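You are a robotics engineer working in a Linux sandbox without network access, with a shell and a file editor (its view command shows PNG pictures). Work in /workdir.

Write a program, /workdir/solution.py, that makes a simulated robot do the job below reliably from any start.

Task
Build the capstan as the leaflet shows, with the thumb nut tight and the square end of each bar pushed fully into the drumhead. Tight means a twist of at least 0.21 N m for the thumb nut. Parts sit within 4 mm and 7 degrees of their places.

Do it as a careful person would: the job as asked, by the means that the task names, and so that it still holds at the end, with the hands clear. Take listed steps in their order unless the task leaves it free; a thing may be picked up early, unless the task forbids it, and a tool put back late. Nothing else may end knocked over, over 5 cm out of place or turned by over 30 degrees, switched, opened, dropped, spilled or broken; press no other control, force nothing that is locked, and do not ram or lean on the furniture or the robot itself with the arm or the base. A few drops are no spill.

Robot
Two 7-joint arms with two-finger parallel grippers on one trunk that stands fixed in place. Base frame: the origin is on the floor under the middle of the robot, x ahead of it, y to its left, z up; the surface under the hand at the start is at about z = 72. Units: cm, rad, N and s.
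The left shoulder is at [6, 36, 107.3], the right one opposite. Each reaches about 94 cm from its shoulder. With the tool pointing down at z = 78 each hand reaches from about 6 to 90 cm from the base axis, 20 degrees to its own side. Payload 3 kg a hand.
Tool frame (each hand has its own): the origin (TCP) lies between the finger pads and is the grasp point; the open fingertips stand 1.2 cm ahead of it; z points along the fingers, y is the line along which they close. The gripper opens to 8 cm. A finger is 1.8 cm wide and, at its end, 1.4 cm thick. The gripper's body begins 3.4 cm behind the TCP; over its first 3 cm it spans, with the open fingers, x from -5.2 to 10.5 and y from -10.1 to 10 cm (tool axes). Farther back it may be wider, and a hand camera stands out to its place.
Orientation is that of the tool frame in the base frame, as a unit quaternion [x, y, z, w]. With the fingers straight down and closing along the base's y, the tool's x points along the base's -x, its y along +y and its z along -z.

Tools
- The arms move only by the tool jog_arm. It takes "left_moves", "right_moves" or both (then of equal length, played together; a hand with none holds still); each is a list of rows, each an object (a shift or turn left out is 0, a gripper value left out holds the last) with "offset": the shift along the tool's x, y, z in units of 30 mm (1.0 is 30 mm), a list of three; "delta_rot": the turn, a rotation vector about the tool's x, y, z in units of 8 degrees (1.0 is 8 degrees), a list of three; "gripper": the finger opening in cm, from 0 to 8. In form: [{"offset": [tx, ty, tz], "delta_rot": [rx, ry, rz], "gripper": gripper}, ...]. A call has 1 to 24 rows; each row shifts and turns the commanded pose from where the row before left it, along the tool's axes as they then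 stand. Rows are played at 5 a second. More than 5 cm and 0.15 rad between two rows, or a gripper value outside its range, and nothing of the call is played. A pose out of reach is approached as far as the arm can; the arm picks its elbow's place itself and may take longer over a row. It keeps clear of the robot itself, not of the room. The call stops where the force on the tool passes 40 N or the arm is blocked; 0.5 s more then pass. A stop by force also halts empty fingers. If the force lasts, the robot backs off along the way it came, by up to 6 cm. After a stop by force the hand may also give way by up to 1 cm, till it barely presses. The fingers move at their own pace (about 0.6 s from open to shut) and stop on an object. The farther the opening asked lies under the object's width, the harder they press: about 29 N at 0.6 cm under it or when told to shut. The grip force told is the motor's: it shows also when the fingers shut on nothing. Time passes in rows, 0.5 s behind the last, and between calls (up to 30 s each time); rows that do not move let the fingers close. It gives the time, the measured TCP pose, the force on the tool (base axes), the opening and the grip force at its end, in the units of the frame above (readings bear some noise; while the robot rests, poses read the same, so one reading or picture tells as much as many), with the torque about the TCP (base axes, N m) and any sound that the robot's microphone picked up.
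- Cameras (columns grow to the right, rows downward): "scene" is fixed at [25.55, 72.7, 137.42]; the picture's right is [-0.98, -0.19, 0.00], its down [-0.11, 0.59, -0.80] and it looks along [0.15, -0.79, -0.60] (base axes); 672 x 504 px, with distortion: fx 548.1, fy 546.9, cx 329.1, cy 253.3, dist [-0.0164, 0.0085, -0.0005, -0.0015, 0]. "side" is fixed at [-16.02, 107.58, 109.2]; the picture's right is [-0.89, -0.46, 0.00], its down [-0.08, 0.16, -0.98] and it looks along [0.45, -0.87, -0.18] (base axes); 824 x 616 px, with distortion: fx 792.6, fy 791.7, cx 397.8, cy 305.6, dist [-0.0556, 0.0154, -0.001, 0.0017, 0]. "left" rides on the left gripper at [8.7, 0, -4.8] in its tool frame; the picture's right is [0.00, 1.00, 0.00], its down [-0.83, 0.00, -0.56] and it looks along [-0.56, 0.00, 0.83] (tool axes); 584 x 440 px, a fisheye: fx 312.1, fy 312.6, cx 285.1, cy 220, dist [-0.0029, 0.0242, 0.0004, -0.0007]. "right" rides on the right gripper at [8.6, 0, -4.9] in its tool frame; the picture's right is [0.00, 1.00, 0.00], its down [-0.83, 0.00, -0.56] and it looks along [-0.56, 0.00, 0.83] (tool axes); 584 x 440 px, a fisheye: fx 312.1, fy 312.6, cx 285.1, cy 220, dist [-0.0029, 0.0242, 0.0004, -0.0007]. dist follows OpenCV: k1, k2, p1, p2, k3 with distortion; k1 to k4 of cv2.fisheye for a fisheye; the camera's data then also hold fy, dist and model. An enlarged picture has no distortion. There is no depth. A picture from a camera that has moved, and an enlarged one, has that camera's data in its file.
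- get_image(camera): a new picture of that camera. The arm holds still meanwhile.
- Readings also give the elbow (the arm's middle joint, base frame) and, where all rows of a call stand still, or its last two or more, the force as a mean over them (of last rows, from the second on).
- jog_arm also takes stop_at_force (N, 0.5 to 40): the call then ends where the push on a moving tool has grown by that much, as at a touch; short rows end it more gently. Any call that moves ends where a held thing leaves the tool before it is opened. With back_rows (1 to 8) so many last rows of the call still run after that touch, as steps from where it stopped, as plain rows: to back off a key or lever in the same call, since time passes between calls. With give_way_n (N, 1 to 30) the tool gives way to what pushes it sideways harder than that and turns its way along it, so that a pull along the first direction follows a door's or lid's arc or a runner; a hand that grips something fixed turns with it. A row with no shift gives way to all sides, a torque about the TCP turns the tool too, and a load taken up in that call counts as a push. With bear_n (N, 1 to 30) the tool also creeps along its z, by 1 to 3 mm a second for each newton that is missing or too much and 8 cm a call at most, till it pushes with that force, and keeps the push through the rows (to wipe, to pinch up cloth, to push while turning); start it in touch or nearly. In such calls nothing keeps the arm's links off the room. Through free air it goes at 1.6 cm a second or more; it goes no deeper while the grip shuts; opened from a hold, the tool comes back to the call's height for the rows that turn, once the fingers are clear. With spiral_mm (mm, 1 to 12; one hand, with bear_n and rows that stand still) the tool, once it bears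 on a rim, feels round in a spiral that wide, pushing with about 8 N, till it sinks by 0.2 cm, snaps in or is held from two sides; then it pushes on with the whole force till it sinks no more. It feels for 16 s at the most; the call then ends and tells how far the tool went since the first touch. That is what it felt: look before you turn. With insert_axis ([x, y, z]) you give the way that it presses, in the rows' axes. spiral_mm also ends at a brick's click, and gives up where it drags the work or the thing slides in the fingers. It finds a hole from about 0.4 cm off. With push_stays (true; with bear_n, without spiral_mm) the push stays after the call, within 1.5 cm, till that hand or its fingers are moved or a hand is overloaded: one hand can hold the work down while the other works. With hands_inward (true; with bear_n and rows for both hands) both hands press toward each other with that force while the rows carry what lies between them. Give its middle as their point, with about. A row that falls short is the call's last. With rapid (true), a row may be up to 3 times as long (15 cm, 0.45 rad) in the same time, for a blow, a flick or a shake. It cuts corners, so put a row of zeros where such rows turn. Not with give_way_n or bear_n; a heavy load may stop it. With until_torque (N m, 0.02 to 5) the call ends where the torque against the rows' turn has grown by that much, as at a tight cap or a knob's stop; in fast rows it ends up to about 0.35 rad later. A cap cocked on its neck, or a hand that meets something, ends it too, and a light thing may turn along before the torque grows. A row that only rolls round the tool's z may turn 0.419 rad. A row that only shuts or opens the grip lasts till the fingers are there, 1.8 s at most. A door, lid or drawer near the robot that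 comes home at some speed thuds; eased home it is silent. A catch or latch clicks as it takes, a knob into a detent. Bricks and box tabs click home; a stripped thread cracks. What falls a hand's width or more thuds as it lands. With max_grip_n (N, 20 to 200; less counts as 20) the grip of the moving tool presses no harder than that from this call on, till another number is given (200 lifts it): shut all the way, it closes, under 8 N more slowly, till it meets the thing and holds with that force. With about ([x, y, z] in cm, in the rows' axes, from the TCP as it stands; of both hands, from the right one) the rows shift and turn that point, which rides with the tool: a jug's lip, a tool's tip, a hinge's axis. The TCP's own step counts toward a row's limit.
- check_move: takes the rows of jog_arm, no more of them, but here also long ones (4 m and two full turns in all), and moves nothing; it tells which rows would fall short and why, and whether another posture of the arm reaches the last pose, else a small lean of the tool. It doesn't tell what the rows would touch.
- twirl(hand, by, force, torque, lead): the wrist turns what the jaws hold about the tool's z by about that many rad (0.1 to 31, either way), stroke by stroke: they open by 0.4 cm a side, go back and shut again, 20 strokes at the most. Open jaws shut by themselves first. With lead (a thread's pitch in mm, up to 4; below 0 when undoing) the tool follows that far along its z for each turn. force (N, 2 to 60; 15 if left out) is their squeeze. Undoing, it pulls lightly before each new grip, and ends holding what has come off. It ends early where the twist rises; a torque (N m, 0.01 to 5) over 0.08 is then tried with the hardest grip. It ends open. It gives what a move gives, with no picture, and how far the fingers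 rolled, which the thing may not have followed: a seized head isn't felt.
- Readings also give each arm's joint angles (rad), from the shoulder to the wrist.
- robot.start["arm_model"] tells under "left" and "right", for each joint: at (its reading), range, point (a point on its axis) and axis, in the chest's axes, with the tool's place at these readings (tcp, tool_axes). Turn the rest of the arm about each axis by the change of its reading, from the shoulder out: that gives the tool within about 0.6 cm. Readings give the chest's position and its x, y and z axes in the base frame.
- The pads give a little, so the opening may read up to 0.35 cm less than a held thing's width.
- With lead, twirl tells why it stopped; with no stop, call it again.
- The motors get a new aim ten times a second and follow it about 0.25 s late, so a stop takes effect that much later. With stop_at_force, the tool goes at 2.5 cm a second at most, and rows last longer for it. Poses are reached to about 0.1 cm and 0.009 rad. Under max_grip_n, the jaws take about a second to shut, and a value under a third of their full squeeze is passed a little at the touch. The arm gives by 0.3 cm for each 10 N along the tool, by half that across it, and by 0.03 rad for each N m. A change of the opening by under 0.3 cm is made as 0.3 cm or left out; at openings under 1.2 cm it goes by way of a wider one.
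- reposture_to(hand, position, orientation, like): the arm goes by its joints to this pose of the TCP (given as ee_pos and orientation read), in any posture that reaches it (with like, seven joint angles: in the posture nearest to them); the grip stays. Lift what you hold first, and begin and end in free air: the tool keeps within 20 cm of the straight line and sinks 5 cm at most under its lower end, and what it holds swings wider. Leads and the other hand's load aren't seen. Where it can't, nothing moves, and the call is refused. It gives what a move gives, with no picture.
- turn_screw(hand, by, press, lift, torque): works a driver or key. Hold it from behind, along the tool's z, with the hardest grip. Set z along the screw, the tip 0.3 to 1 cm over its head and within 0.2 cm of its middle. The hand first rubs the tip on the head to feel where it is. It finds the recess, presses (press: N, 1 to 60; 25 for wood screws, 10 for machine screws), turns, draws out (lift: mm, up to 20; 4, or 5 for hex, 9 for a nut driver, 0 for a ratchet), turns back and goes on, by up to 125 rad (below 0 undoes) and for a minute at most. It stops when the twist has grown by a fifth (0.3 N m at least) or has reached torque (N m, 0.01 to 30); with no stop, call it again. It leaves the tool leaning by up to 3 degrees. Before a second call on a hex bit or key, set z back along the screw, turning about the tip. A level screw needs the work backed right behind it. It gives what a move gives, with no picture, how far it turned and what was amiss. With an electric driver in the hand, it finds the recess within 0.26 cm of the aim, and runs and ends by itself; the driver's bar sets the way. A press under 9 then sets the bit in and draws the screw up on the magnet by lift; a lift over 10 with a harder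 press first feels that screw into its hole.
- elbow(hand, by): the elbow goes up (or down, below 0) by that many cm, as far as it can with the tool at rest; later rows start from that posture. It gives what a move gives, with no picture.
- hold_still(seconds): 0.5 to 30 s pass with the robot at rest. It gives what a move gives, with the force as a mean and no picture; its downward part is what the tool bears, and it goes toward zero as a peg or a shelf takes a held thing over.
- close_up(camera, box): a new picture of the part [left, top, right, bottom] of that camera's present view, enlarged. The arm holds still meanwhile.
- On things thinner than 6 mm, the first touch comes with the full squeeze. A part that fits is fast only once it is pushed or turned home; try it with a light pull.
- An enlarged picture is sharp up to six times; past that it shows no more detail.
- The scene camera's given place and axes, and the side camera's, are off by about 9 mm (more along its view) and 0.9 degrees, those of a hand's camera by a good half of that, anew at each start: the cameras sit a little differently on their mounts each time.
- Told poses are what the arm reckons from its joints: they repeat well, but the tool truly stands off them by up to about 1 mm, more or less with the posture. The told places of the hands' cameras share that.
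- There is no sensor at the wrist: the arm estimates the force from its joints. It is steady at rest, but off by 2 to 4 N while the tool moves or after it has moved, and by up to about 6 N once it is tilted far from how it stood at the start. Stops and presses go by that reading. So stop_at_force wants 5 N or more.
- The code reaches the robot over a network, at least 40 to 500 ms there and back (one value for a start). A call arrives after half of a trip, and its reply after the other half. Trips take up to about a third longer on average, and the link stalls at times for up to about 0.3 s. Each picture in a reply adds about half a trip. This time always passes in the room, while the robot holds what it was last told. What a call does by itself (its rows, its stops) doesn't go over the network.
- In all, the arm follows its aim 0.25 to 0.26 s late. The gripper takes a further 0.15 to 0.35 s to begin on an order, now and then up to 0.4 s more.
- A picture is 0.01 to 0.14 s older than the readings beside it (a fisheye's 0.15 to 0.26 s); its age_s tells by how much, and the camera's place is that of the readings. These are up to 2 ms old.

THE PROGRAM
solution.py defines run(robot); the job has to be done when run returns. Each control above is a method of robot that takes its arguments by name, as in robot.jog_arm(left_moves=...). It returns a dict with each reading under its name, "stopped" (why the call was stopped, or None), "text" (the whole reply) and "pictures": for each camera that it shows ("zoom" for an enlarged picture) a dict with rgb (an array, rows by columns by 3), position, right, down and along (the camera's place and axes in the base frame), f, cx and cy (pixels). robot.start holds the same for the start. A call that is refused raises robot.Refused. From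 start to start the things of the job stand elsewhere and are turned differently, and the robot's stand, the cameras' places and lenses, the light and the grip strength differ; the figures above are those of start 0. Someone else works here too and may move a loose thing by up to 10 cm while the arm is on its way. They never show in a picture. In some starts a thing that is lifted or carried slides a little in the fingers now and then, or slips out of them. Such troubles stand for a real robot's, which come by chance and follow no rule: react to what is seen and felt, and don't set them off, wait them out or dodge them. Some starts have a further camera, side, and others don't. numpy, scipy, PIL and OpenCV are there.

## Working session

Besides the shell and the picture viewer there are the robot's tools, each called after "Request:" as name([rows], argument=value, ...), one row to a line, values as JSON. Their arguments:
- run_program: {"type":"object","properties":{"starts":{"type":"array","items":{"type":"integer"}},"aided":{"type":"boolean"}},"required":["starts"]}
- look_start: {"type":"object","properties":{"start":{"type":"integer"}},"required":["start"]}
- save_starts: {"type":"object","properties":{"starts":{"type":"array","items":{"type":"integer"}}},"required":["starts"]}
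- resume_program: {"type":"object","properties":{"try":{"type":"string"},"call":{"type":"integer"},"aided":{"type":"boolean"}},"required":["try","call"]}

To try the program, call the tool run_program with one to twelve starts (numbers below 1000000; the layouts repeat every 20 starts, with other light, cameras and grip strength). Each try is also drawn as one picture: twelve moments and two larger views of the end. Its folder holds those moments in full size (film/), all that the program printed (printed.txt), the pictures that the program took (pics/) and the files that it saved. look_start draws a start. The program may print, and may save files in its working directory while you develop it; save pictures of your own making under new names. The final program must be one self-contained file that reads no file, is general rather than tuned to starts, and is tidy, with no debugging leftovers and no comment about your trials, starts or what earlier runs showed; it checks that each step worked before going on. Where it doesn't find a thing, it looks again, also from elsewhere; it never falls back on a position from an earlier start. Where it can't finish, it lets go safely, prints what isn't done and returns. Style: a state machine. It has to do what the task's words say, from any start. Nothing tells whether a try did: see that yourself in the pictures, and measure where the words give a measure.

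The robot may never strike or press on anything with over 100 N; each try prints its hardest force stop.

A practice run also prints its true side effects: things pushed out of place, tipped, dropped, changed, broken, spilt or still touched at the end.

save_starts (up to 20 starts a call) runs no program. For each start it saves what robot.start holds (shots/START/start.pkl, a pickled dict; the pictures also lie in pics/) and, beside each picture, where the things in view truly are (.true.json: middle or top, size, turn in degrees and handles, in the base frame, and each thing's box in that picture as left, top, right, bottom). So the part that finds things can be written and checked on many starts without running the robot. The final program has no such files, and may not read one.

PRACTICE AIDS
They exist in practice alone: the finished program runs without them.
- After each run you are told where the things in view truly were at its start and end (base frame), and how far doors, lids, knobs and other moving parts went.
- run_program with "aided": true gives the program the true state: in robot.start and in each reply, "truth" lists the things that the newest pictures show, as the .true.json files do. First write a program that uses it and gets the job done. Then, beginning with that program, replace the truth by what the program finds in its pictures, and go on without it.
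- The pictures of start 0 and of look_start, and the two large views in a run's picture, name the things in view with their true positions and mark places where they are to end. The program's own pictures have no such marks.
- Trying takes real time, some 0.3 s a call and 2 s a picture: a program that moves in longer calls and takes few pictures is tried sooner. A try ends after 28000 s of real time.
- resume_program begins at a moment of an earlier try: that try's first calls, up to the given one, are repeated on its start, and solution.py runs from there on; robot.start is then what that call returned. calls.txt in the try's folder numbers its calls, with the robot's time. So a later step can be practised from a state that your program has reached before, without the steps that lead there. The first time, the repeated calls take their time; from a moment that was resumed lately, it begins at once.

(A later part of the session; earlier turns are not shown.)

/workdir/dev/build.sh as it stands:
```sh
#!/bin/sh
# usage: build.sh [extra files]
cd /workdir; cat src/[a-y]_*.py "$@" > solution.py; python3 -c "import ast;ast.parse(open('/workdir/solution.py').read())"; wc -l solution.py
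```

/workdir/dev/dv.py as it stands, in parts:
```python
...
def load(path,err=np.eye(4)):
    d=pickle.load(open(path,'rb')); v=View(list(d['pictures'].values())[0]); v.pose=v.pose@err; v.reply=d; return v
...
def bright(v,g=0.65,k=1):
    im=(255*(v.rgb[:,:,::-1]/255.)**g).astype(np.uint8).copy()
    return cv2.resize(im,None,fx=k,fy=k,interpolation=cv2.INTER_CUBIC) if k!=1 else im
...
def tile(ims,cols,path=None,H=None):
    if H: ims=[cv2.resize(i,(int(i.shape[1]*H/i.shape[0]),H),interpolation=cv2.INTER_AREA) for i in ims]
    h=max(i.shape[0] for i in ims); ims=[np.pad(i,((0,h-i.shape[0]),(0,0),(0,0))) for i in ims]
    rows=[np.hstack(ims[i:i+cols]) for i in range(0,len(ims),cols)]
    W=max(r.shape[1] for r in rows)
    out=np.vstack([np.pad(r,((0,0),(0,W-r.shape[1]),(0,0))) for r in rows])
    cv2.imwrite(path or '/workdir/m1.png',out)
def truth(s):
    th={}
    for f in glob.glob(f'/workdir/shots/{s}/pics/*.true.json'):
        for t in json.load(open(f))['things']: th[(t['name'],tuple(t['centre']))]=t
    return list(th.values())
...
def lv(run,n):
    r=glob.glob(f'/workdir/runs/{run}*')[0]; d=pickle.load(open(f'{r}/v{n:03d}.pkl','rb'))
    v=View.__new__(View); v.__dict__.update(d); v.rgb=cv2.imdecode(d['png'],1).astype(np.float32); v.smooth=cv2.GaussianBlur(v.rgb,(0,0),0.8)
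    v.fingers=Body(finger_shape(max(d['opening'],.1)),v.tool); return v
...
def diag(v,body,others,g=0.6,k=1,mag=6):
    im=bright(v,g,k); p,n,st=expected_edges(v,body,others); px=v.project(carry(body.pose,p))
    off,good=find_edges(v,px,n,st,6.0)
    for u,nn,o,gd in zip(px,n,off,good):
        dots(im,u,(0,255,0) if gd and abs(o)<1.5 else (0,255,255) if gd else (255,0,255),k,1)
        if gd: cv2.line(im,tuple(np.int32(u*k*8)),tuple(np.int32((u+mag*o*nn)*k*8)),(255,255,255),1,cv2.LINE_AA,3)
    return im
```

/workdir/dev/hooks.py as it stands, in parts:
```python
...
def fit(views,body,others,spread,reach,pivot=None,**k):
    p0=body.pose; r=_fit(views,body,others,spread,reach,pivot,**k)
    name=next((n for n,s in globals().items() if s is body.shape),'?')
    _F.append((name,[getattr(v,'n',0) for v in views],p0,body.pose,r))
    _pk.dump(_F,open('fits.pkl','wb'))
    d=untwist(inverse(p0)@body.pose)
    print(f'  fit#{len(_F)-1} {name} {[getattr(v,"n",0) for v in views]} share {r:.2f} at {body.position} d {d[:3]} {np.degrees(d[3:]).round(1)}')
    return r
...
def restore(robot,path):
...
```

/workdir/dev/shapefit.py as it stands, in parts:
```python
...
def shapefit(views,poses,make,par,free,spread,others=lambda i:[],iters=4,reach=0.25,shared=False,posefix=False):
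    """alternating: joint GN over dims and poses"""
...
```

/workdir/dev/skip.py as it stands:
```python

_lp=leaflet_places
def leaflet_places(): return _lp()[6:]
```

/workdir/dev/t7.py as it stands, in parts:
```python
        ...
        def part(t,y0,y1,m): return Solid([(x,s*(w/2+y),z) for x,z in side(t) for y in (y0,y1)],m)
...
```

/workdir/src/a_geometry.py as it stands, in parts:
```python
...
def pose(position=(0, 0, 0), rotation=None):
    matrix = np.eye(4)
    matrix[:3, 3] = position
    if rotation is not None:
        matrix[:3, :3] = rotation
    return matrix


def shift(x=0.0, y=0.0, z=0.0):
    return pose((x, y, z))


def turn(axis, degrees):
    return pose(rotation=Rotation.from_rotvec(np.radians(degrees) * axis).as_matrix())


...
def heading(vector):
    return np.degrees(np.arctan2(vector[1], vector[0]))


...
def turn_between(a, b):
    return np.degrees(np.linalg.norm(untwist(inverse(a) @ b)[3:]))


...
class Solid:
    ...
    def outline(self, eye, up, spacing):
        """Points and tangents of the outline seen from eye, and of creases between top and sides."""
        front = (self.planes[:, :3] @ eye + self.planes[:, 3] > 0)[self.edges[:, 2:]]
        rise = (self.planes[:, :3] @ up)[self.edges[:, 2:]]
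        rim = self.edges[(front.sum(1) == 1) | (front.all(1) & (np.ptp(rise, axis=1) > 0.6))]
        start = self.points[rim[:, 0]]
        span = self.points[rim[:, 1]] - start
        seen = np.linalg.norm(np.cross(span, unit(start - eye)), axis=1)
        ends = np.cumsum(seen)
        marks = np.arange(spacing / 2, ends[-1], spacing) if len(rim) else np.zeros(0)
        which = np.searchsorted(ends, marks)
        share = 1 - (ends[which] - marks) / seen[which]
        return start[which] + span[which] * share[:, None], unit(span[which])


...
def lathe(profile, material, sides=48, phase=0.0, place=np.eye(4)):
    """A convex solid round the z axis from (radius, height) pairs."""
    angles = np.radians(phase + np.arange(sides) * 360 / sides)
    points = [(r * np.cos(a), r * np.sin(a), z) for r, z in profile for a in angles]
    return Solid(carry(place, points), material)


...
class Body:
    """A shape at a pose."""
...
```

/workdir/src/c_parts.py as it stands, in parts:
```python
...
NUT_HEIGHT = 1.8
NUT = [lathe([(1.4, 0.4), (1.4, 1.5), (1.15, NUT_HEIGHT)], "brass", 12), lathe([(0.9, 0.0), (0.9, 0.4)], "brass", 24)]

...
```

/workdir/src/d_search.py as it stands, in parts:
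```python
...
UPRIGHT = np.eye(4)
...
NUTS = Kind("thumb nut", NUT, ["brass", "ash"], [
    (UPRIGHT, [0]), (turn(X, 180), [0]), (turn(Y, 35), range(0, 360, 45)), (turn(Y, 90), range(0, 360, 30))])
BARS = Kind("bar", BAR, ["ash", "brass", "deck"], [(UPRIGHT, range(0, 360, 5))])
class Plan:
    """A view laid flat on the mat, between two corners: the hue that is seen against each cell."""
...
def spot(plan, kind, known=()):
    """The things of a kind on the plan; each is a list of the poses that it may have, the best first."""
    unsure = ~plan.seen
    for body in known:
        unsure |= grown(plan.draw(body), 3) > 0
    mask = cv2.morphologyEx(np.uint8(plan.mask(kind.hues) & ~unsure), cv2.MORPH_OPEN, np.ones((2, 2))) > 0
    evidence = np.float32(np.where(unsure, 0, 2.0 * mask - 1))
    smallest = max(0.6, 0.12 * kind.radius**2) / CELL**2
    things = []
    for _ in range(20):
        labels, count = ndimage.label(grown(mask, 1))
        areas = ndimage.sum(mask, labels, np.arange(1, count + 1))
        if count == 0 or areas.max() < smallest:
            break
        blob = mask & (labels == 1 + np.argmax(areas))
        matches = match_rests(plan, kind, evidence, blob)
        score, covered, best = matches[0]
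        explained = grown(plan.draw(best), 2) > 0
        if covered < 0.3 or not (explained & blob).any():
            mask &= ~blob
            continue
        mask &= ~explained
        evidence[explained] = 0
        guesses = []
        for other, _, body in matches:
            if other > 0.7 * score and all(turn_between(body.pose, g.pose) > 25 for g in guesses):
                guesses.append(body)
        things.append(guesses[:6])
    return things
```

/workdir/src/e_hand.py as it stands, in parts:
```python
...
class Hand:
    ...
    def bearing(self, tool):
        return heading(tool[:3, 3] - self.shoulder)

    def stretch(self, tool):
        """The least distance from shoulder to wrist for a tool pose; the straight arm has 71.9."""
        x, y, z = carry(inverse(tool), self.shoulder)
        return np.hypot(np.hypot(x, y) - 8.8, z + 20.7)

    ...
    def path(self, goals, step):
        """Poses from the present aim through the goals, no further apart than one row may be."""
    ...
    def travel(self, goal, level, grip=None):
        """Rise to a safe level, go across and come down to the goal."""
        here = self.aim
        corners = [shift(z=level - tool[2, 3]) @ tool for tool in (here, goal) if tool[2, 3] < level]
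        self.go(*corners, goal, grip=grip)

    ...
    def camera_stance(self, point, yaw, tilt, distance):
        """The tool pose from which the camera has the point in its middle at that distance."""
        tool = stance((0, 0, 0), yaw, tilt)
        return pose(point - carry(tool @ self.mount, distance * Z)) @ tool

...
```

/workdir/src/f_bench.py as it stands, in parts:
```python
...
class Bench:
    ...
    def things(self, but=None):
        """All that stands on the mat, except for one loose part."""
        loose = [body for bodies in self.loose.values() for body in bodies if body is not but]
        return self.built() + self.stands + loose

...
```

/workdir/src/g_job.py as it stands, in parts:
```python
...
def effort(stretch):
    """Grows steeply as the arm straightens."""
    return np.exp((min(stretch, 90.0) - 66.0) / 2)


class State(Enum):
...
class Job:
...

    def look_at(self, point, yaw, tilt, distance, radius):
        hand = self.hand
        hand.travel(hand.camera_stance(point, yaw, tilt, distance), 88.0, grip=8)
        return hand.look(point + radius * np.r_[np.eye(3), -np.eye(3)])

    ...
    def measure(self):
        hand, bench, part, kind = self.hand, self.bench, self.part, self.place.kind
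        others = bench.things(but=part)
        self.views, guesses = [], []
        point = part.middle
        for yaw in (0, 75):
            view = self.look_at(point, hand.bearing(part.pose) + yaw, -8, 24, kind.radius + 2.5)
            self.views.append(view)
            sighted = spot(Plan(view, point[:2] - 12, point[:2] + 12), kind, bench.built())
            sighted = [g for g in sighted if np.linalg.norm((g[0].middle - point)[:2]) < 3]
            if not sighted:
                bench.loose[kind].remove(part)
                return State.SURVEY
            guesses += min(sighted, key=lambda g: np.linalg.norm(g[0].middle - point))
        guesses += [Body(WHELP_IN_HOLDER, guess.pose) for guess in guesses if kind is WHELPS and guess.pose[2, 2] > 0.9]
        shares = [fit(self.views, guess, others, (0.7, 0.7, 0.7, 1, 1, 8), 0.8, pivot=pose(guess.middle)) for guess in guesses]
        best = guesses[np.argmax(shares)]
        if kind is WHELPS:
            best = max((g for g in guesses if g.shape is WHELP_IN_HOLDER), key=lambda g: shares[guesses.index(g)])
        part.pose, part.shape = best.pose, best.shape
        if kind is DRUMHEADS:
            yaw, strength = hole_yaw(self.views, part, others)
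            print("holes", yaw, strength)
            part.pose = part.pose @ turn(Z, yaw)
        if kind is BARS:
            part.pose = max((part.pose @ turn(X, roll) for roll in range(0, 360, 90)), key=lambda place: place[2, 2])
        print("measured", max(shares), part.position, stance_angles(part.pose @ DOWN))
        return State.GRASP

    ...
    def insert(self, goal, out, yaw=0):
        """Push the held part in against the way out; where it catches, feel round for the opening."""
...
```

```bash
cd /workdir && python3 - <<'E'
p='src/g_job.py'; s=open(p).read()
s=s.replace('''    """Grows steeply as the arm straightens."""
    return np.exp((min(stretch, 90.0) - 66.0) / 2)''','''    """Grows steeply as the arm straightens or folds up."""
    return np.exp((min(stretch, 90.0) - 66.0) / 2) + np.exp((19.0 - stretch) / 2)''')
s=s.replace('''    def look_at(self, point, yaw, tilt, distance, radius):
        hand = self.hand
        hand.travel(hand.camera_stance(point, yaw, tilt, distance), 88.0, grip=8)
''','''    def look_at(self, point, yaw, distance, radius):
        hand = self.hand
        tools = [(abs(more) / 30 + abs(tilt + 8) / 30, hand.camera_stance(point, yaw + more, tilt, distance))
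                 for tilt in (-8, 8, 25) for more in (0, 20, -20, 40, -40)]
        _, tool = min(tools, key=lambda item: item[0] + 5 * effort(hand.stretch(item[1])))
        hand.travel(tool, 88.0, grip=8)
''')
s=s.replace("hand.bearing(part.pose) + yaw, -8, 24,","hand.bearing(part.pose) + yaw * hand.sign, 24,")
open(p,'w').write(s)
E
cat > dev/res.py <<'E'

def run(robot):
    restore(robot,'/workdir/runs/012_start0/state_92.0.pkl').run(State.CHOOSE)
E
dev/build.sh dev/hooks.py dev/skip.py dev/res.py
```

```text
1266 solution.py
```

Request:
resume_program(try="runs/012_start0", call=51)

```text
start 0: the program ran to its end; ended at 102 s after 5 calls; force stops 0; side effects: none; picture: runs/013_start0/film.png
truly, at the start (base frame, cm): capstan whelp middle [55.5, 18.5, 75.8], turned -90.0 degrees; capstan whelp middle [55.5, 24.0, 75.8], turned -90.0 degrees; capstan whelp middle [49.5, 18.5, 75.8], turned -90.0 degrees; capstan whelp middle [49.5, 24.0, 75.8], turned -90.0 degrees; capstan whelp middle [43.5, 18.5, 75.8], turned -90.0 degrees; capstan whelp middle [43.5, 24.0, 75.8], turned -90.0 degrees; drumhead middle [31.8, 3.1, 74.5], turned 87.0 degrees; capstan bar middle [56.5, -24.0, 74.1], turned -90.0 degrees; capstan bar middle [52.3, -24.0, 74.1], turned -90.0 degrees; capstan bar middle [48.1, -24.0, 74.1], turned -90.0 degrees; capstan bar middle [43.9, -24.0, 74.1], turned -90.0 degrees; capstan bar middle [39.7, -24.0, 74.1], turned -90.0 degrees; capstan bar middle [35.5, -24.0, 74.1], turned -90.0 degrees; thumb nut middle [39.1, 31.1, 73.8], turned -21.0 degrees; capstan barrel middle [49.0, 0.0, 78.7], turned -90.0 degrees; capstan leaflet middle [78.0, -4.0, 85.3], turned -81.0 degrees
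truly, at the end (base frame, cm): capstan whelp middle [55.5, 18.5, 75.8], turned -90.0 degrees; capstan whelp middle [55.5, 24.0, 75.8], turned -90.0 degrees; capstan whelp middle [49.5, 18.5, 75.8], turned -90.0 degrees; capstan whelp middle [49.5, 24.0, 75.8], turned -90.0 degrees; capstan whelp middle [43.5, 18.5, 75.8], turned -90.0 degrees; capstan whelp middle [43.5, 24.0, 75.8], turned -90.0 degrees; drumhead middle [49.0, 0.0, 82.1], turned 90.0 degrees; capstan bar middle [56.5, -24.0, 74.1], turned -90.0 degrees; capstan bar middle [52.3, -24.0, 74.1], turned -90.0 degrees; capstan bar middle [48.1, -24.0, 74.1], turned -90.0 degrees; capstan bar middle [43.9, -24.0, 74.1], turned -90.0 degrees; capstan bar middle [39.7, -24.0, 74.1], turned -90.0 degrees; capstan bar middle [35.5, -24.0, 74.1], turned -90.0 degrees; thumb nut middle [39.1, 31.1, 73.8], turned -21.0 degrees; capstan board middle [46.0, 0.0, 72.9], turned -90.0 degrees; capstan barrel middle [49.0, 0.0, 78.7], turned -90.0 degrees
STATE 92.0
CHOSE thumb nut 90.00488520097963 left [39.21 30.98 74.3 ]
    t94.6 l jog_a 10  p[35.97 31.95 89.8 ] a[-8.9 -0.3  7.9] F[-3.  2. -2.] M[-0.3  -0.31  0.02] w8.01 j7 -17 
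  look v001 left zoom
    t97.8 l jog_a 11  p[35.69 24.38 88.28] a[65.9 -0.  -8. ] F[-2.  2. -2.] M[-0.09 -0.19 -0.05] w8.01 j7 64 
  look v002 left zoom
  fit#0 NUT [1, 2] share 0.31 at [40.02 31.66 73.66] d [ 0.64  0.29 -0.08] [1.8 0.  0.1]
  fit#1 NUT [1, 2] share 0.16 at [39.65 30.54 74.25] d [ 0.05  0.32 -0.01] [ 1.9 -0.2 -0. ]
  fit#2 NUT [1, 2] share 0.14 at [38.05 31.52 73.99] d [ 0.31 -0.2   0.05] [1.5 0.2 0. ]
  fit#3 NUT [1, 2] share 0.20 at [38.26 30.68 73.62] d [ 0.68 -0.2   0.06] [ 1.5  0.1 -0. ]
  fit#4 NUT [1, 2] share 0.18 at [38.58 32.07 73.69] d [0.61 0.26 0.12] [2.7 0.1 0. ]
  fit#5 NUT [1, 2] share 0.28 at [38.56 31.07 73.06] d [ 0.31 -0.19 -0.22] [-1.6 -0.1  2.3]
  fit#6 NUT [1, 2] share 0.28 at [38.56 31.07 73.06] d [ 0.27  0.1  -0.24] [-1.6 -0.   2.4]
  fit#7 NUT [1, 2] share 0.25 at [39.41 30.72 72.98] d [ 0.37 -0.22 -0.28] [-2.3 -0.1  3.4]
  fit#8 NUT [1, 2] share 0.21 at [39.51 30.13 73.8 ] d [ 0.5  -0.08  0.18] [ 1.1 -0.2 -0. ]
  fit#9 NUT [1, 2] share 0.14 at [38.54 31.88 73.8 ] d [ 0.5   0.16 -0.19] [0.4 0.1 0. ]
  fit#10 NUT [1, 2] share 0.16 at [38.18 31.1  73.78] d [0.52 0.38 0.14] [ 0.5 -0.  -0. ]
  fit#11 NUT [1, 2] share 0.27 at [40.16 31.17 73.68] d [ 0.62 -0.45 -0.18] [-1.3 -0.2  0.1]
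measured 0.3076923076923077 [40.02 31.66 73.66] [-151.8     0.06   90.05]
    t102.1 l jog_a 18  p[35.66 28.53 88.05] a[ 34.3 -12.6 -76.8] F[-2. -1. -2.] M[-0.17 -0.17 -0.36] w6.2 j7 88 
GRASP: the left hand falls short of its goal
```

```bash
cd /workdir && python3 - <<'E'
import sys; sys.path.insert(0,'dev')
from dv import *
ims=[]
nut=Body(NUT,shift(39.1,31.1,72.9)@turn(Z,-21))
for n in (1,2):
    v=lv('013',n); ims.append(bright(v))
    b=Body(NUT,nut.pose); print(fit([v],b,[],(0.3,0.3,0.1,1,1,8),0.4),b.position)
    ims.append(diag(v,b,[]))
    P=Plan(v,(35,27),(44,36)); ims.append(cv2.resize(cv2.applyColorMap(np.uint8(P.hues*40),cv2.COLORMAP_JET),(440,440),interpolation=cv2.INTER_NEAREST))
tile(ims,3,H=440)
E
```

```text
0.45098039215686275 [38.958 31.119 72.816]
0.4407894736842105 [38.983 30.963 72.887]
```

View /workdir/m1.png

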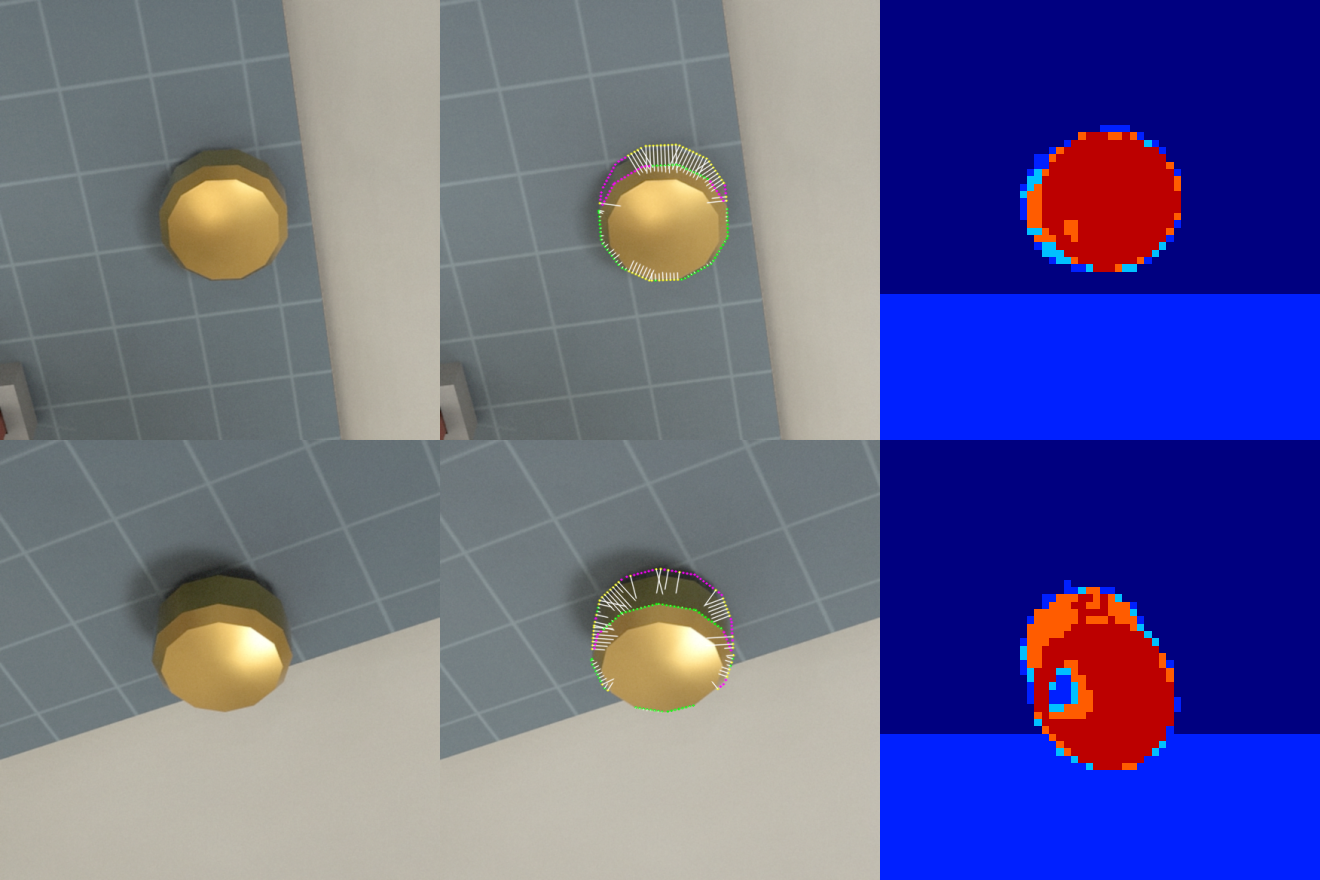

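```bash
cd /workdir && cat dev/shapefit.py; ls runs/*/ | grep -i nut | head -20; python3 - <<'E'
import sys; sys.path.insert(0,'dev')
from dv import *
print([t for t in truth(0) if t['name']=='thumb nut'])
print([t for t in truth(5) if t['name']=='thumb nut'])
print([t for t in truth(9) if t['name']=='thumb nut'])
print([t for t in truth(4) if t['name']=='drumhead'],[t for t in truth(19) if t['name']=='drumhead'],[t for t in truth(0) if t['name']=='drumhead'])
E
```

```text
from dv import *
from scipy.spatial import cKDTree
def shapefit(views,poses,make,par,free,spread,others=lambda i:[],iters=4,reach=0.25,shared=False,posefix=False):
    """alternating: joint GN over dims and poses"""
    par=dict(par); poses=list(poses); sp=np.array(spread)*np.repeat([1,np.pi/180],3); fr=np.nonzero(sp)[0]
    for it in range(iters):
        shape=make(**par); data=[]
        for i,(v,T) in enumerate(zip(views,poses)):
            b=Body(shape,T); p,n,s=expected_edges(v,b,others(i),3)
            P=carry(T,p); px=v.project(P); w=max(3,reach*0.5**it*v.focal[0]/np.linalg.norm(P.mean(0)-v.eye))
            o,g=find_edges(v,px,n,s,w); data.append((p[g],n[g],px[g],o[g],w))
        shapes=[make(**{**par,k:par[k]+0.01}) for k in free]
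        rows=[];res=[];sc=[]
        npose=1 if shared else len(views)
        for i,(v,T) in enumerate(zip(views,poses)):
            p,n,px,o,w=data[i]; J=np.zeros((len(p),len(free)+len(fr)*npose))
            e=carry(inverse(T),v.eye)
            def dense(sh):
                q,t=(np.concatenate(a) for a in zip(*[s.outline(e,T[2,:3],0.01) for s in sh])); return q,t
            for k,sh in enumerate(shapes):
                q,t=dense(sh); _,j=cKDTree(q).query(p); qq=q[j]+t[j]*np.sum((p-q[j])*t[j],1)[:,None]
                J[:,k]=np.sum((v.project(carry(T,qq))-px)*n,1)/0.01
            for k,a in enumerate(fr):
                st=np.zeros(6); st[a]=1e-4
                J[:,len(free)+(0 if shared else i*len(fr))+k]=np.sum((v.project(carry(T@twist(st),p))-px)*n,1)/1e-4
            rows.append(J);res.append(o);sc.append(np.full(len(o),max(0.6,w/4)))
        J=np.vstack(rows);r=np.concatenate(res);sc=np.concatenate(sc); x=np.zeros(J.shape[1])
        pr=np.r_[np.full(len(free),0.3),np.tile(sp[fr],npose)]
        for _ in range(10):
            w=1/(1+((r-J@x)/sc)**2)**2/sc**2
            H=J.T@(J*w[:,None])+np.diag(1/pr**2); x=np.linalg.solve(H,J.T@(w*r))
        for k,nm in enumerate(free): par[nm]+=x[k]
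        for i in range(len(views)):
            st=np.zeros(6); o=len(free)+(0 if shared else i*len(fr)); st[fr]=x[o:o+len(fr)]; poses[i]=poses[i]@twist(st)
        sd=np.sqrt(np.diag(np.linalg.inv(H)))
    print('med res',np.median(np.abs(r-J@x)).round(3),{k:f'{par[k]:.3f}+-{sd[i]:.3f}' for i,k in enumerate(free)})
    return par,poses
nut.pkl
nut_left.png
nut_side.pkl
nut_side_zoom.png
nutz.pkl
nutz_zoom.png
nut0.pkl
nut0_zoom.png
nut1.pkl
nut1_zoom.png
nut2.pkl
nut2_zoom.png
nut3.pkl
nut3_zoom.png
[{'name': 'thumb nut', 'centre': [39.1, 31.1, 73.8], 'size': [2.8, 2.8, 1.8], 'yaw': -21.0, 'tilt': 0, 'foot_top_z': [72.9, 74.7], 'box': [345, -95, 380, -66]}]
[{'name': 'thumb nut', 'centre': [38.3, 21.8, 73.2], 'size': [2.8, 2.8, 1.8], 'yaw': -85.0, 'tilt': 37, 'foot_top_z': [71.4, 75.0], 'box': [128, -13, 162, 17]}]
[{'name': 'thumb nut', 'centre': [38.3, -1.6, 73.2], 'size': [2.8, 2.8, 1.8], 'yaw': 122.0, 'tilt': 34, 'foot_top_z': [71.4, 75.0], 'box': [98, -106, 138, -73]}]
[{'name': 'drumhead', 'centre': [28.9, 3.1, 74.5], 'size': [8.8, 8.8, 3.3], 'yaw': -72.0, 'tilt': 11, 'foot_top_z': [71.8, 77.1], 'box': [48, -133, 156, -65]}] [{'name': 'drumhead', 'centre': [48.5, -0.6, 74.4], 'size': [8.8, 8.8, 3.3], 'yaw': -150.0, 'tilt': 10, 'foot_top_z': [71.7, 77.1], 'box': [46, 34, 136, 132]}] [{'name': 'drumhead', 'centre': [31.8, 3.1, 74.5], 'size': [8.8, 8.8, 3.3], 'yaw': 87.0, 'tilt': 0, 'foot_top_z': [72.9, 76.2], 'box': [45, -133, 155, -56]}]
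```

```bash
cd /workdir && python3 - <<'E'
import sys; sys.path.insert(0,'dev')
from dv import *
fs=sorted(glob.glob('runs/00*/nut*_zoom.png')); print(fs)
ims=[]
for f in fs:
    im=cv2.imread(f); im=(255*(im/255.)**0.65).astype(np.uint8); ims.append(im)
tile(ims,3,H=400)
E
```

```text
['runs/003_start0/nut_side_zoom.png', 'runs/003_start0/nutz_zoom.png', 'runs/007_start0/nut0_zoom.png', 'runs/007_start0/nut1_zoom.png', 'runs/007_start0/nut2_zoom.png', 'runs/007_start0/nut3_zoom.png']
```

View /workdir/m1.png

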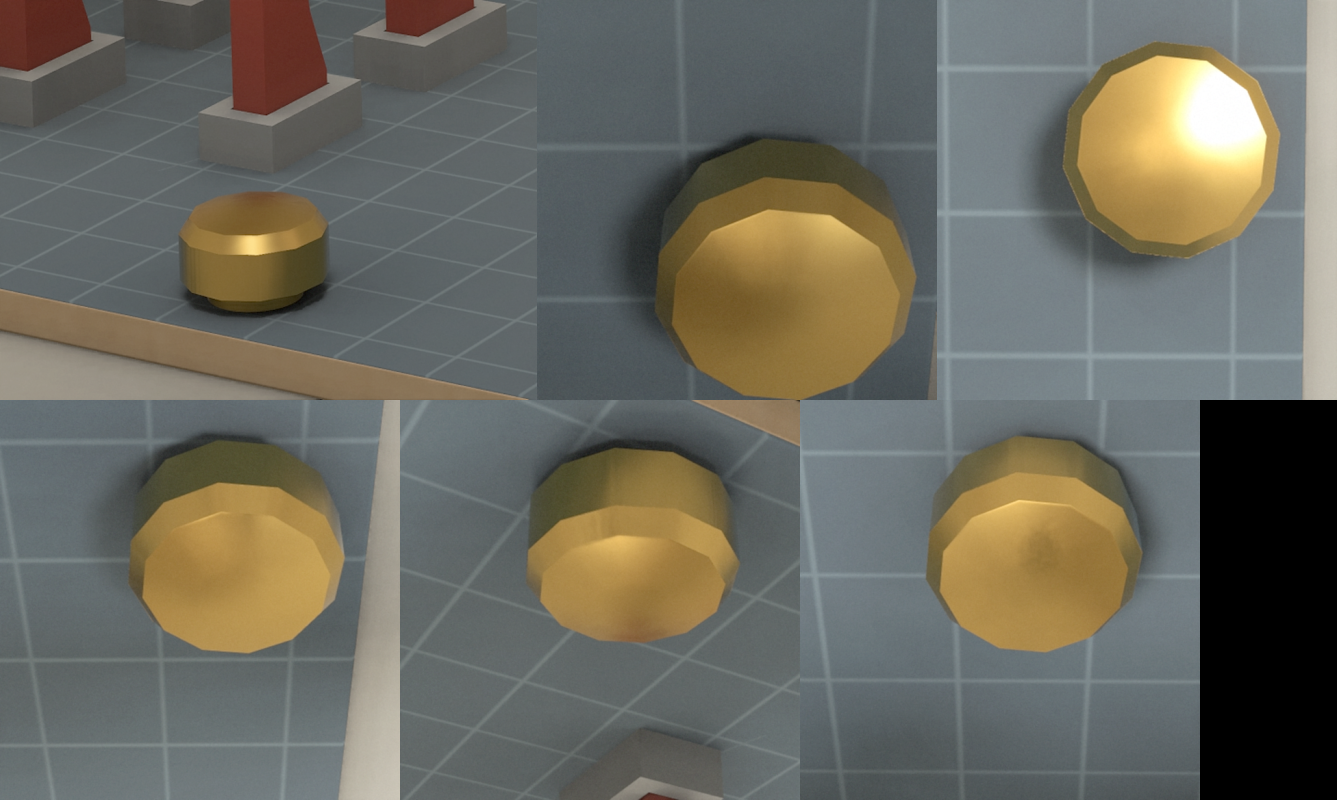

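```bash
cd /workdir && cat > dev/t15.py <<'E'
from shapefit import *
vs=[load(f'/workdir/runs/007_start0/nut{i}.pkl') for i in range(4)]+[lv('013',1),lv('013',2)]
def make(R,z0,z1,r1,H): return [lathe([(R,z0),(R,z1),(r1,H)],'brass',12),lathe([(1.0,0),(1.0,z0)],'brass',24)]
par=dict(R=1.4,z0=0.5,z1=1.5,r1=1.2,H=1.8)
poses=[]
for v in vs:
    best=None
    for yaw in (0,10,20):
        b=Body(make(**par),shift(39.1,31.1,72.9)@turn(Z,-21+yaw)); s=fit([v],b,[],(0.5,0.5,0.5,1,1,8),1.0); s=fit([v],b,[],(0.2,0.2,0.2,1,1,8),0.2)
        if best is None or s>best[0]: best=(s,b.pose)
    print(best[0],best[1][:3,3],heading(best[1][:3,0])); poses.append(best[1])
par,poses=shapefit(vs,poses,make,par,['z0','z1','r1'],(0.2,0.2,0.2,1,1,5),iters=5,reach=0.1)
tile([diag(v,Body(make(**par),T),[]) for v,T in zip(vs,poses)],3,H=440)
E
cd dev && python3 t15.py
```

```text
0.9695431472081218 [38.328 31.69  73.071] -21.07753223028624
0.0 [38.994 31.513 72.874] -20.22264247502414
0.0 [39.373 31.257 72.94 ] -20.755792973805466
0.7195121951219512 [39.507 31.849 72.34 ] 8.487425024483075
0.7524752475247525 [39.166 31.086 72.452] -21.09851698417559
0.7256637168141593 [39.155 31.333 72.415] -19.400377162345464
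med res 0.135 {'z0': '0.601+-0.013', 'z1': '1.488+-0.012', 'r1': '1.196+-0.009'}
```

View /workdir/m1.png

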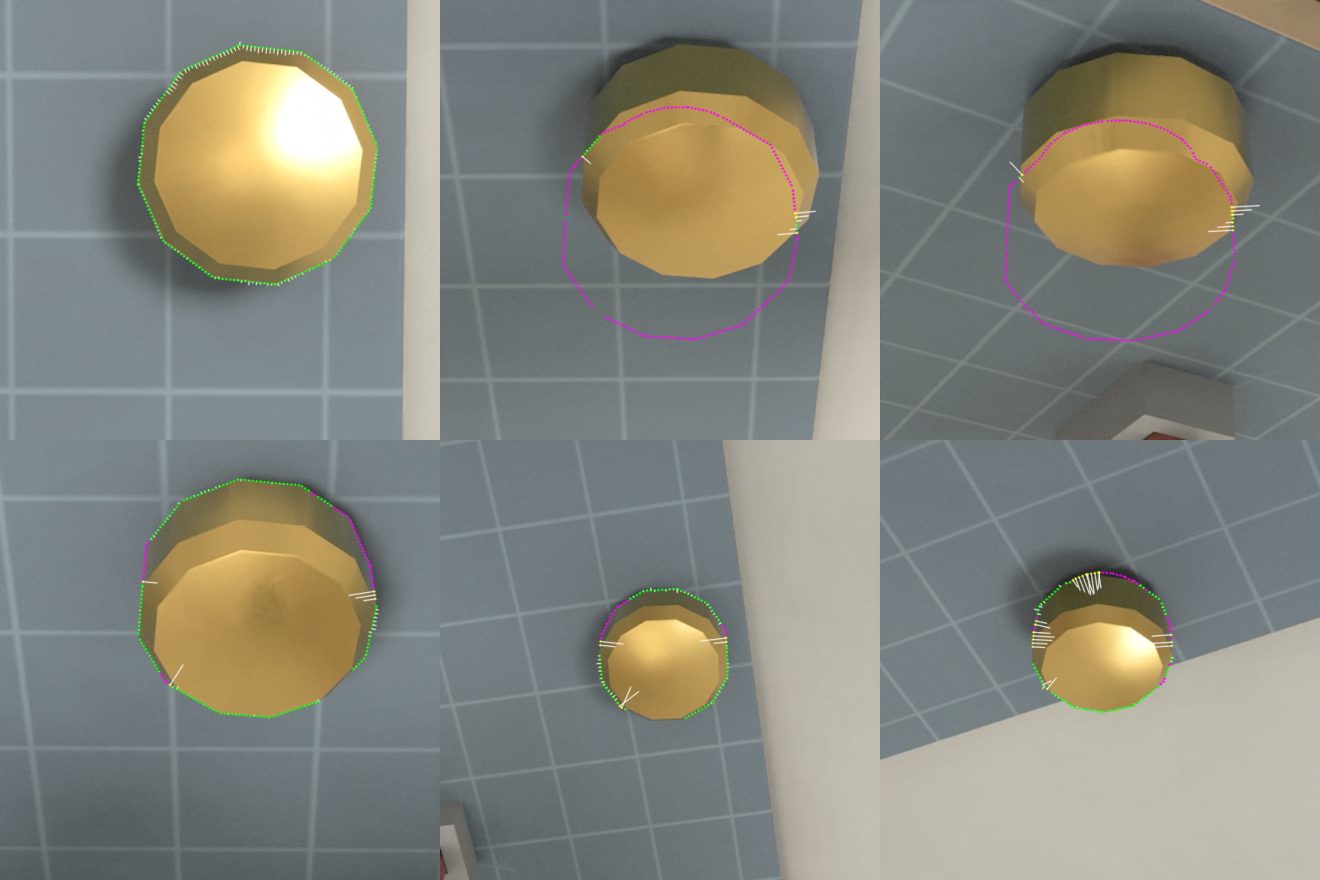

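```bash
cd /workdir && python3 - <<'E'
p='src/c_parts.py'; s=open(p).read()
s=s.replace('''NUT = [lathe([(1.4, 0.4), (1.4, 1.5), (1.15, NUT_HEIGHT)], "brass", 12), lathe([(0.9, 0.0), (0.9, 0.4)], "brass", 24)]''',
'''NUT = [lathe([(1.4, 0.5), (1.4, 1.5), (1.2, NUT_HEIGHT)], "brass", 12), lathe([(1.0, 0.0), (1.0, 0.5)], "brass", 24)]''')
open(p,'w').write(s)
p='src/a_geometry.py'; s=open(p).read()
s=s.replace("np.ptp(rise, axis=1) > 0.6","np.ptp(rise, axis=1) > 0.42")
open(p,'w').write(s)
p='src/d_search.py'; s=open(p).read()
s=s.replace('''        guesses = []
        for other, _, body in matches:
            if other > 0.7 * score and all(turn_between(body.pose, g.pose) > 25 for g in guesses):
                guesses.append(body)
        things.append(guesses[:6])
''','''        guesses = []
        for other, _, body in matches:
            alike = [guess for guess in guesses if np.allclose(guess.pose[2, :3], body.pose[2, :3])]
            if other > 0.5 * score and len(alike) < 4 and all(turn_between(body.pose, g.pose) > 25 for g in alike):
                guesses.append(body)
        things.append(guesses)
''')
s=s.replace("(UPRIGHT, [0]), (turn(X, 180), [0]), (turn(Y, 35)","(UPRIGHT, [0]), (turn(X, 180), [0]), (turn(Y, 35)")
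open(p,'w').write(s)
E
dev/build.sh dev/hooks.py dev/skip.py dev/res.py
```

```text
1267 solution.py
```

Request:
resume_program(try="runs/012_start0", call=51)

```text
start 0: the program ran to its end; ended at 396 s after 69 calls; force stops 0; side effects: none; picture: runs/014_start0/film.png
truly, at the start (base frame, cm): capstan whelp middle [55.5, 18.5, 75.8], turned -90.0 degrees; capstan whelp middle [55.5, 24.0, 75.8], turned -90.0 degrees; capstan whelp middle [49.5, 18.5, 75.8], turned -90.0 degrees; capstan whelp middle [49.5, 24.0, 75.8], turned -90.0 degrees; capstan whelp middle [43.5, 18.5, 75.8], turned -90.0 degrees; capstan whelp middle [43.5, 24.0, 75.8], turned -90.0 degrees; drumhead middle [31.8, 3.1, 74.5], turned 87.0 degrees; capstan bar middle [56.5, -24.0, 74.1], turned -90.0 degrees; capstan bar middle [52.3, -24.0, 74.1], turned -90.0 degrees; capstan bar middle [48.1, -24.0, 74.1], turned -90.0 degrees; capstan bar middle [43.9, -24.0, 74.1], turned -90.0 degrees; capstan bar middle [39.7, -24.0, 74.1], turned -90.0 degrees; capstan bar middle [35.5, -24.0, 74.1], turned -90.0 degrees; thumb nut middle [39.1, 31.1, 73.8], turned -21.0 degrees; capstan barrel middle [49.0, 0.0, 78.7], turned -90.0 degrees; capstan leaflet middle [78.0, -4.0, 85.3], turned -81.0 degrees
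truly, at the end (base frame, cm): capstan whelp middle [55.5, 18.5, 75.8], turned -90.0 degrees; capstan whelp middle [55.5, 24.0, 75.8], turned -90.0 degrees; capstan whelp middle [49.5, 18.5, 75.8], turned -90.0 degrees; capstan whelp middle [49.5, 24.0, 75.8], turned -90.0 degrees; capstan whelp middle [43.5, 18.5, 75.8], turned -90.0 degrees; capstan whelp middle [43.5, 24.0, 75.8], turned -90.0 degrees; drumhead middle [49.2, 0.7, 82.1], turned 89.0 degrees; capstan bar middle [49.1, -6.5, 81.6], turned -91.0 degrees; capstan bar middle [43.0, -2.9, 81.6], turned -150.0 degrees; capstan bar middle [48.1, -24.0, 74.1], turned -90.0 degrees; capstan bar middle [43.9, -24.0, 74.1], turned -90.0 degrees; capstan bar middle [39.7, -24.0, 74.1], turned -90.0 degrees; capstan bar middle [35.5, -24.0, 74.1], turned -90.0 degrees; thumb nut middle [49.2, 0.7, 84.7], turned 70.0 degrees; capstan barrel middle [49.2, 0.7, 78.7], turned -91.0 degrees; capstan board middle [46.0, 0.0, 72.9], turned -90.0 degrees
, -95, np.float64(1.0)), ([21.7, -30.9, 73.3], 120, np.float64(1.0)), ([27.8, 41.5, 73.3], 45, np.float64(1.0)), ([24.4, 2.0, 73.3], 85, np.float64(1.0)), ([24.2, -1.5, 73.3], -85, np.float64(1.0)), ([21.7, 37.7, 73.3], 90, np.float64(1.0)), ([23.8, 42.2, 73.3], -140, np.float64(1.0)), ([21.6, -5.3, 73.3], 90, np.float64(1.0)), ([22.9, 12.8, 73.3], -110, np.float64(1.0)), ([22.8, 17.4, 73.3], -110, np.float64(1.0)), ([22.3, 20.8, 73.3], -105, np.float64(1.0))]
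thumb nut []
STATE 371.7
    t378.6 l jog_a 8  p[ 36.04  46.   102.02] a[-0.3 -0.1 -0. ] F[ 0.  1. -1.] M[-0.17 -0.14 -0.01] w7.99 j7 -21 
CHOSE bar 5 -30.69298702581891 right [22.62  7.77 73.3 ]
    t381.7 r jog_a 12  p[20.33  1.59 87.23] a[69.2  0.2 -8.1] F[ 1.  1. -0.] M[-0.12  0.32 -0.02] w7.96 j7 33 
  look v018 right zoom
    t384.8 l jog_a 8  p[ 45.45  19.4  106.  ] a[-0.1 -0.  25.1] F[-3.  3. -4.] M[-0.18 -0.13  0.15] w7.99 j7 14 
  look v019 left wide
    t388.2 r jog_a 13  p[ 45.47 -18.51 106.06] a[ 0.2  0.  25.2] F[-0. -1.  0.] M[ 0.18  0.25 -0.25] w7.96 j7 43 
  look v020 right wide
drumhead []
whelp [([43.6, 24.3, 75.8], 75, np.float64(1.0)), ([49.8, 18.8, 75.8], 60, np.float64(1.0)), ([49.6, 24.3, 75.8], 60, np.float64(1.0)), ([55.7, 18.6, 75.8], -45, np.float64(1.0)), ([56.0, 24.5, 75.8], 45, np.float64(1.0)), ([56.4, 27.0, 74.0], -105, np.float64(0.0))]
bar [([39.8, -24.0, 73.3], 90, np.float64(1.0)), ([35.6, -24.0, 73.3], 90, np.float64(1.0)), ([44.1, -24.1, 73.3], -90, np.float64(1.0)), ([48.4, -24.0, 73.3], -90, np.float64(1.0)), ([23.5, 25.6, 73.3], 85, np.float64(1.0)), ([24.2, -27.6, 73.3], 95, np.float64(1.0)), ([22.0, -12.0, 73.3], -120, np.float64(1.0)), ([22.7, 9.4, 73.3], -105, np.float64(1.0)), ([21.6, -24.9, 73.3], -90, np.float64(1.0)), ([24.3, 32.0, 73.3], 90, np.float64(1.0)), ([21.5, -29.7, 73.3], 95, np.float64(1.0)), ([21.4, 5.5, 73.3], 95, np.float64(1.0)), ([28.0, 41.7, 73.3], 45, np.float64(1.0)), ([24.4, 2.0, 73.3], 90, np.float64(1.0)), ([24.5, 42.6, 73.3], 45, np.float64(1.0)), ([24.5, -5.4, 73.3], 90, np.float64(1.0)), ([22.3, 13.3, 73.3], 80, np.float64(1.0)), ([22.7, 20.6, 73.3], -110, np.float64(1.0))]
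thumb nut []
STATE 388.2
    t394.2 r jog_a 8  p[ 42.84 -24.11 105.09] a[ 1.  -0.5 18.9] F[-1. -1. -1.] M[0.06 0.05 0.02] w7.96 j7 43 stopped in row 3 (right hand): the arm was blocked; the commanded pose is now the measured one
CHOOSE: the right hand was stopped: stopped in row 3 (right hand): the arm was blocked; the commanded pose is now the measured one
```

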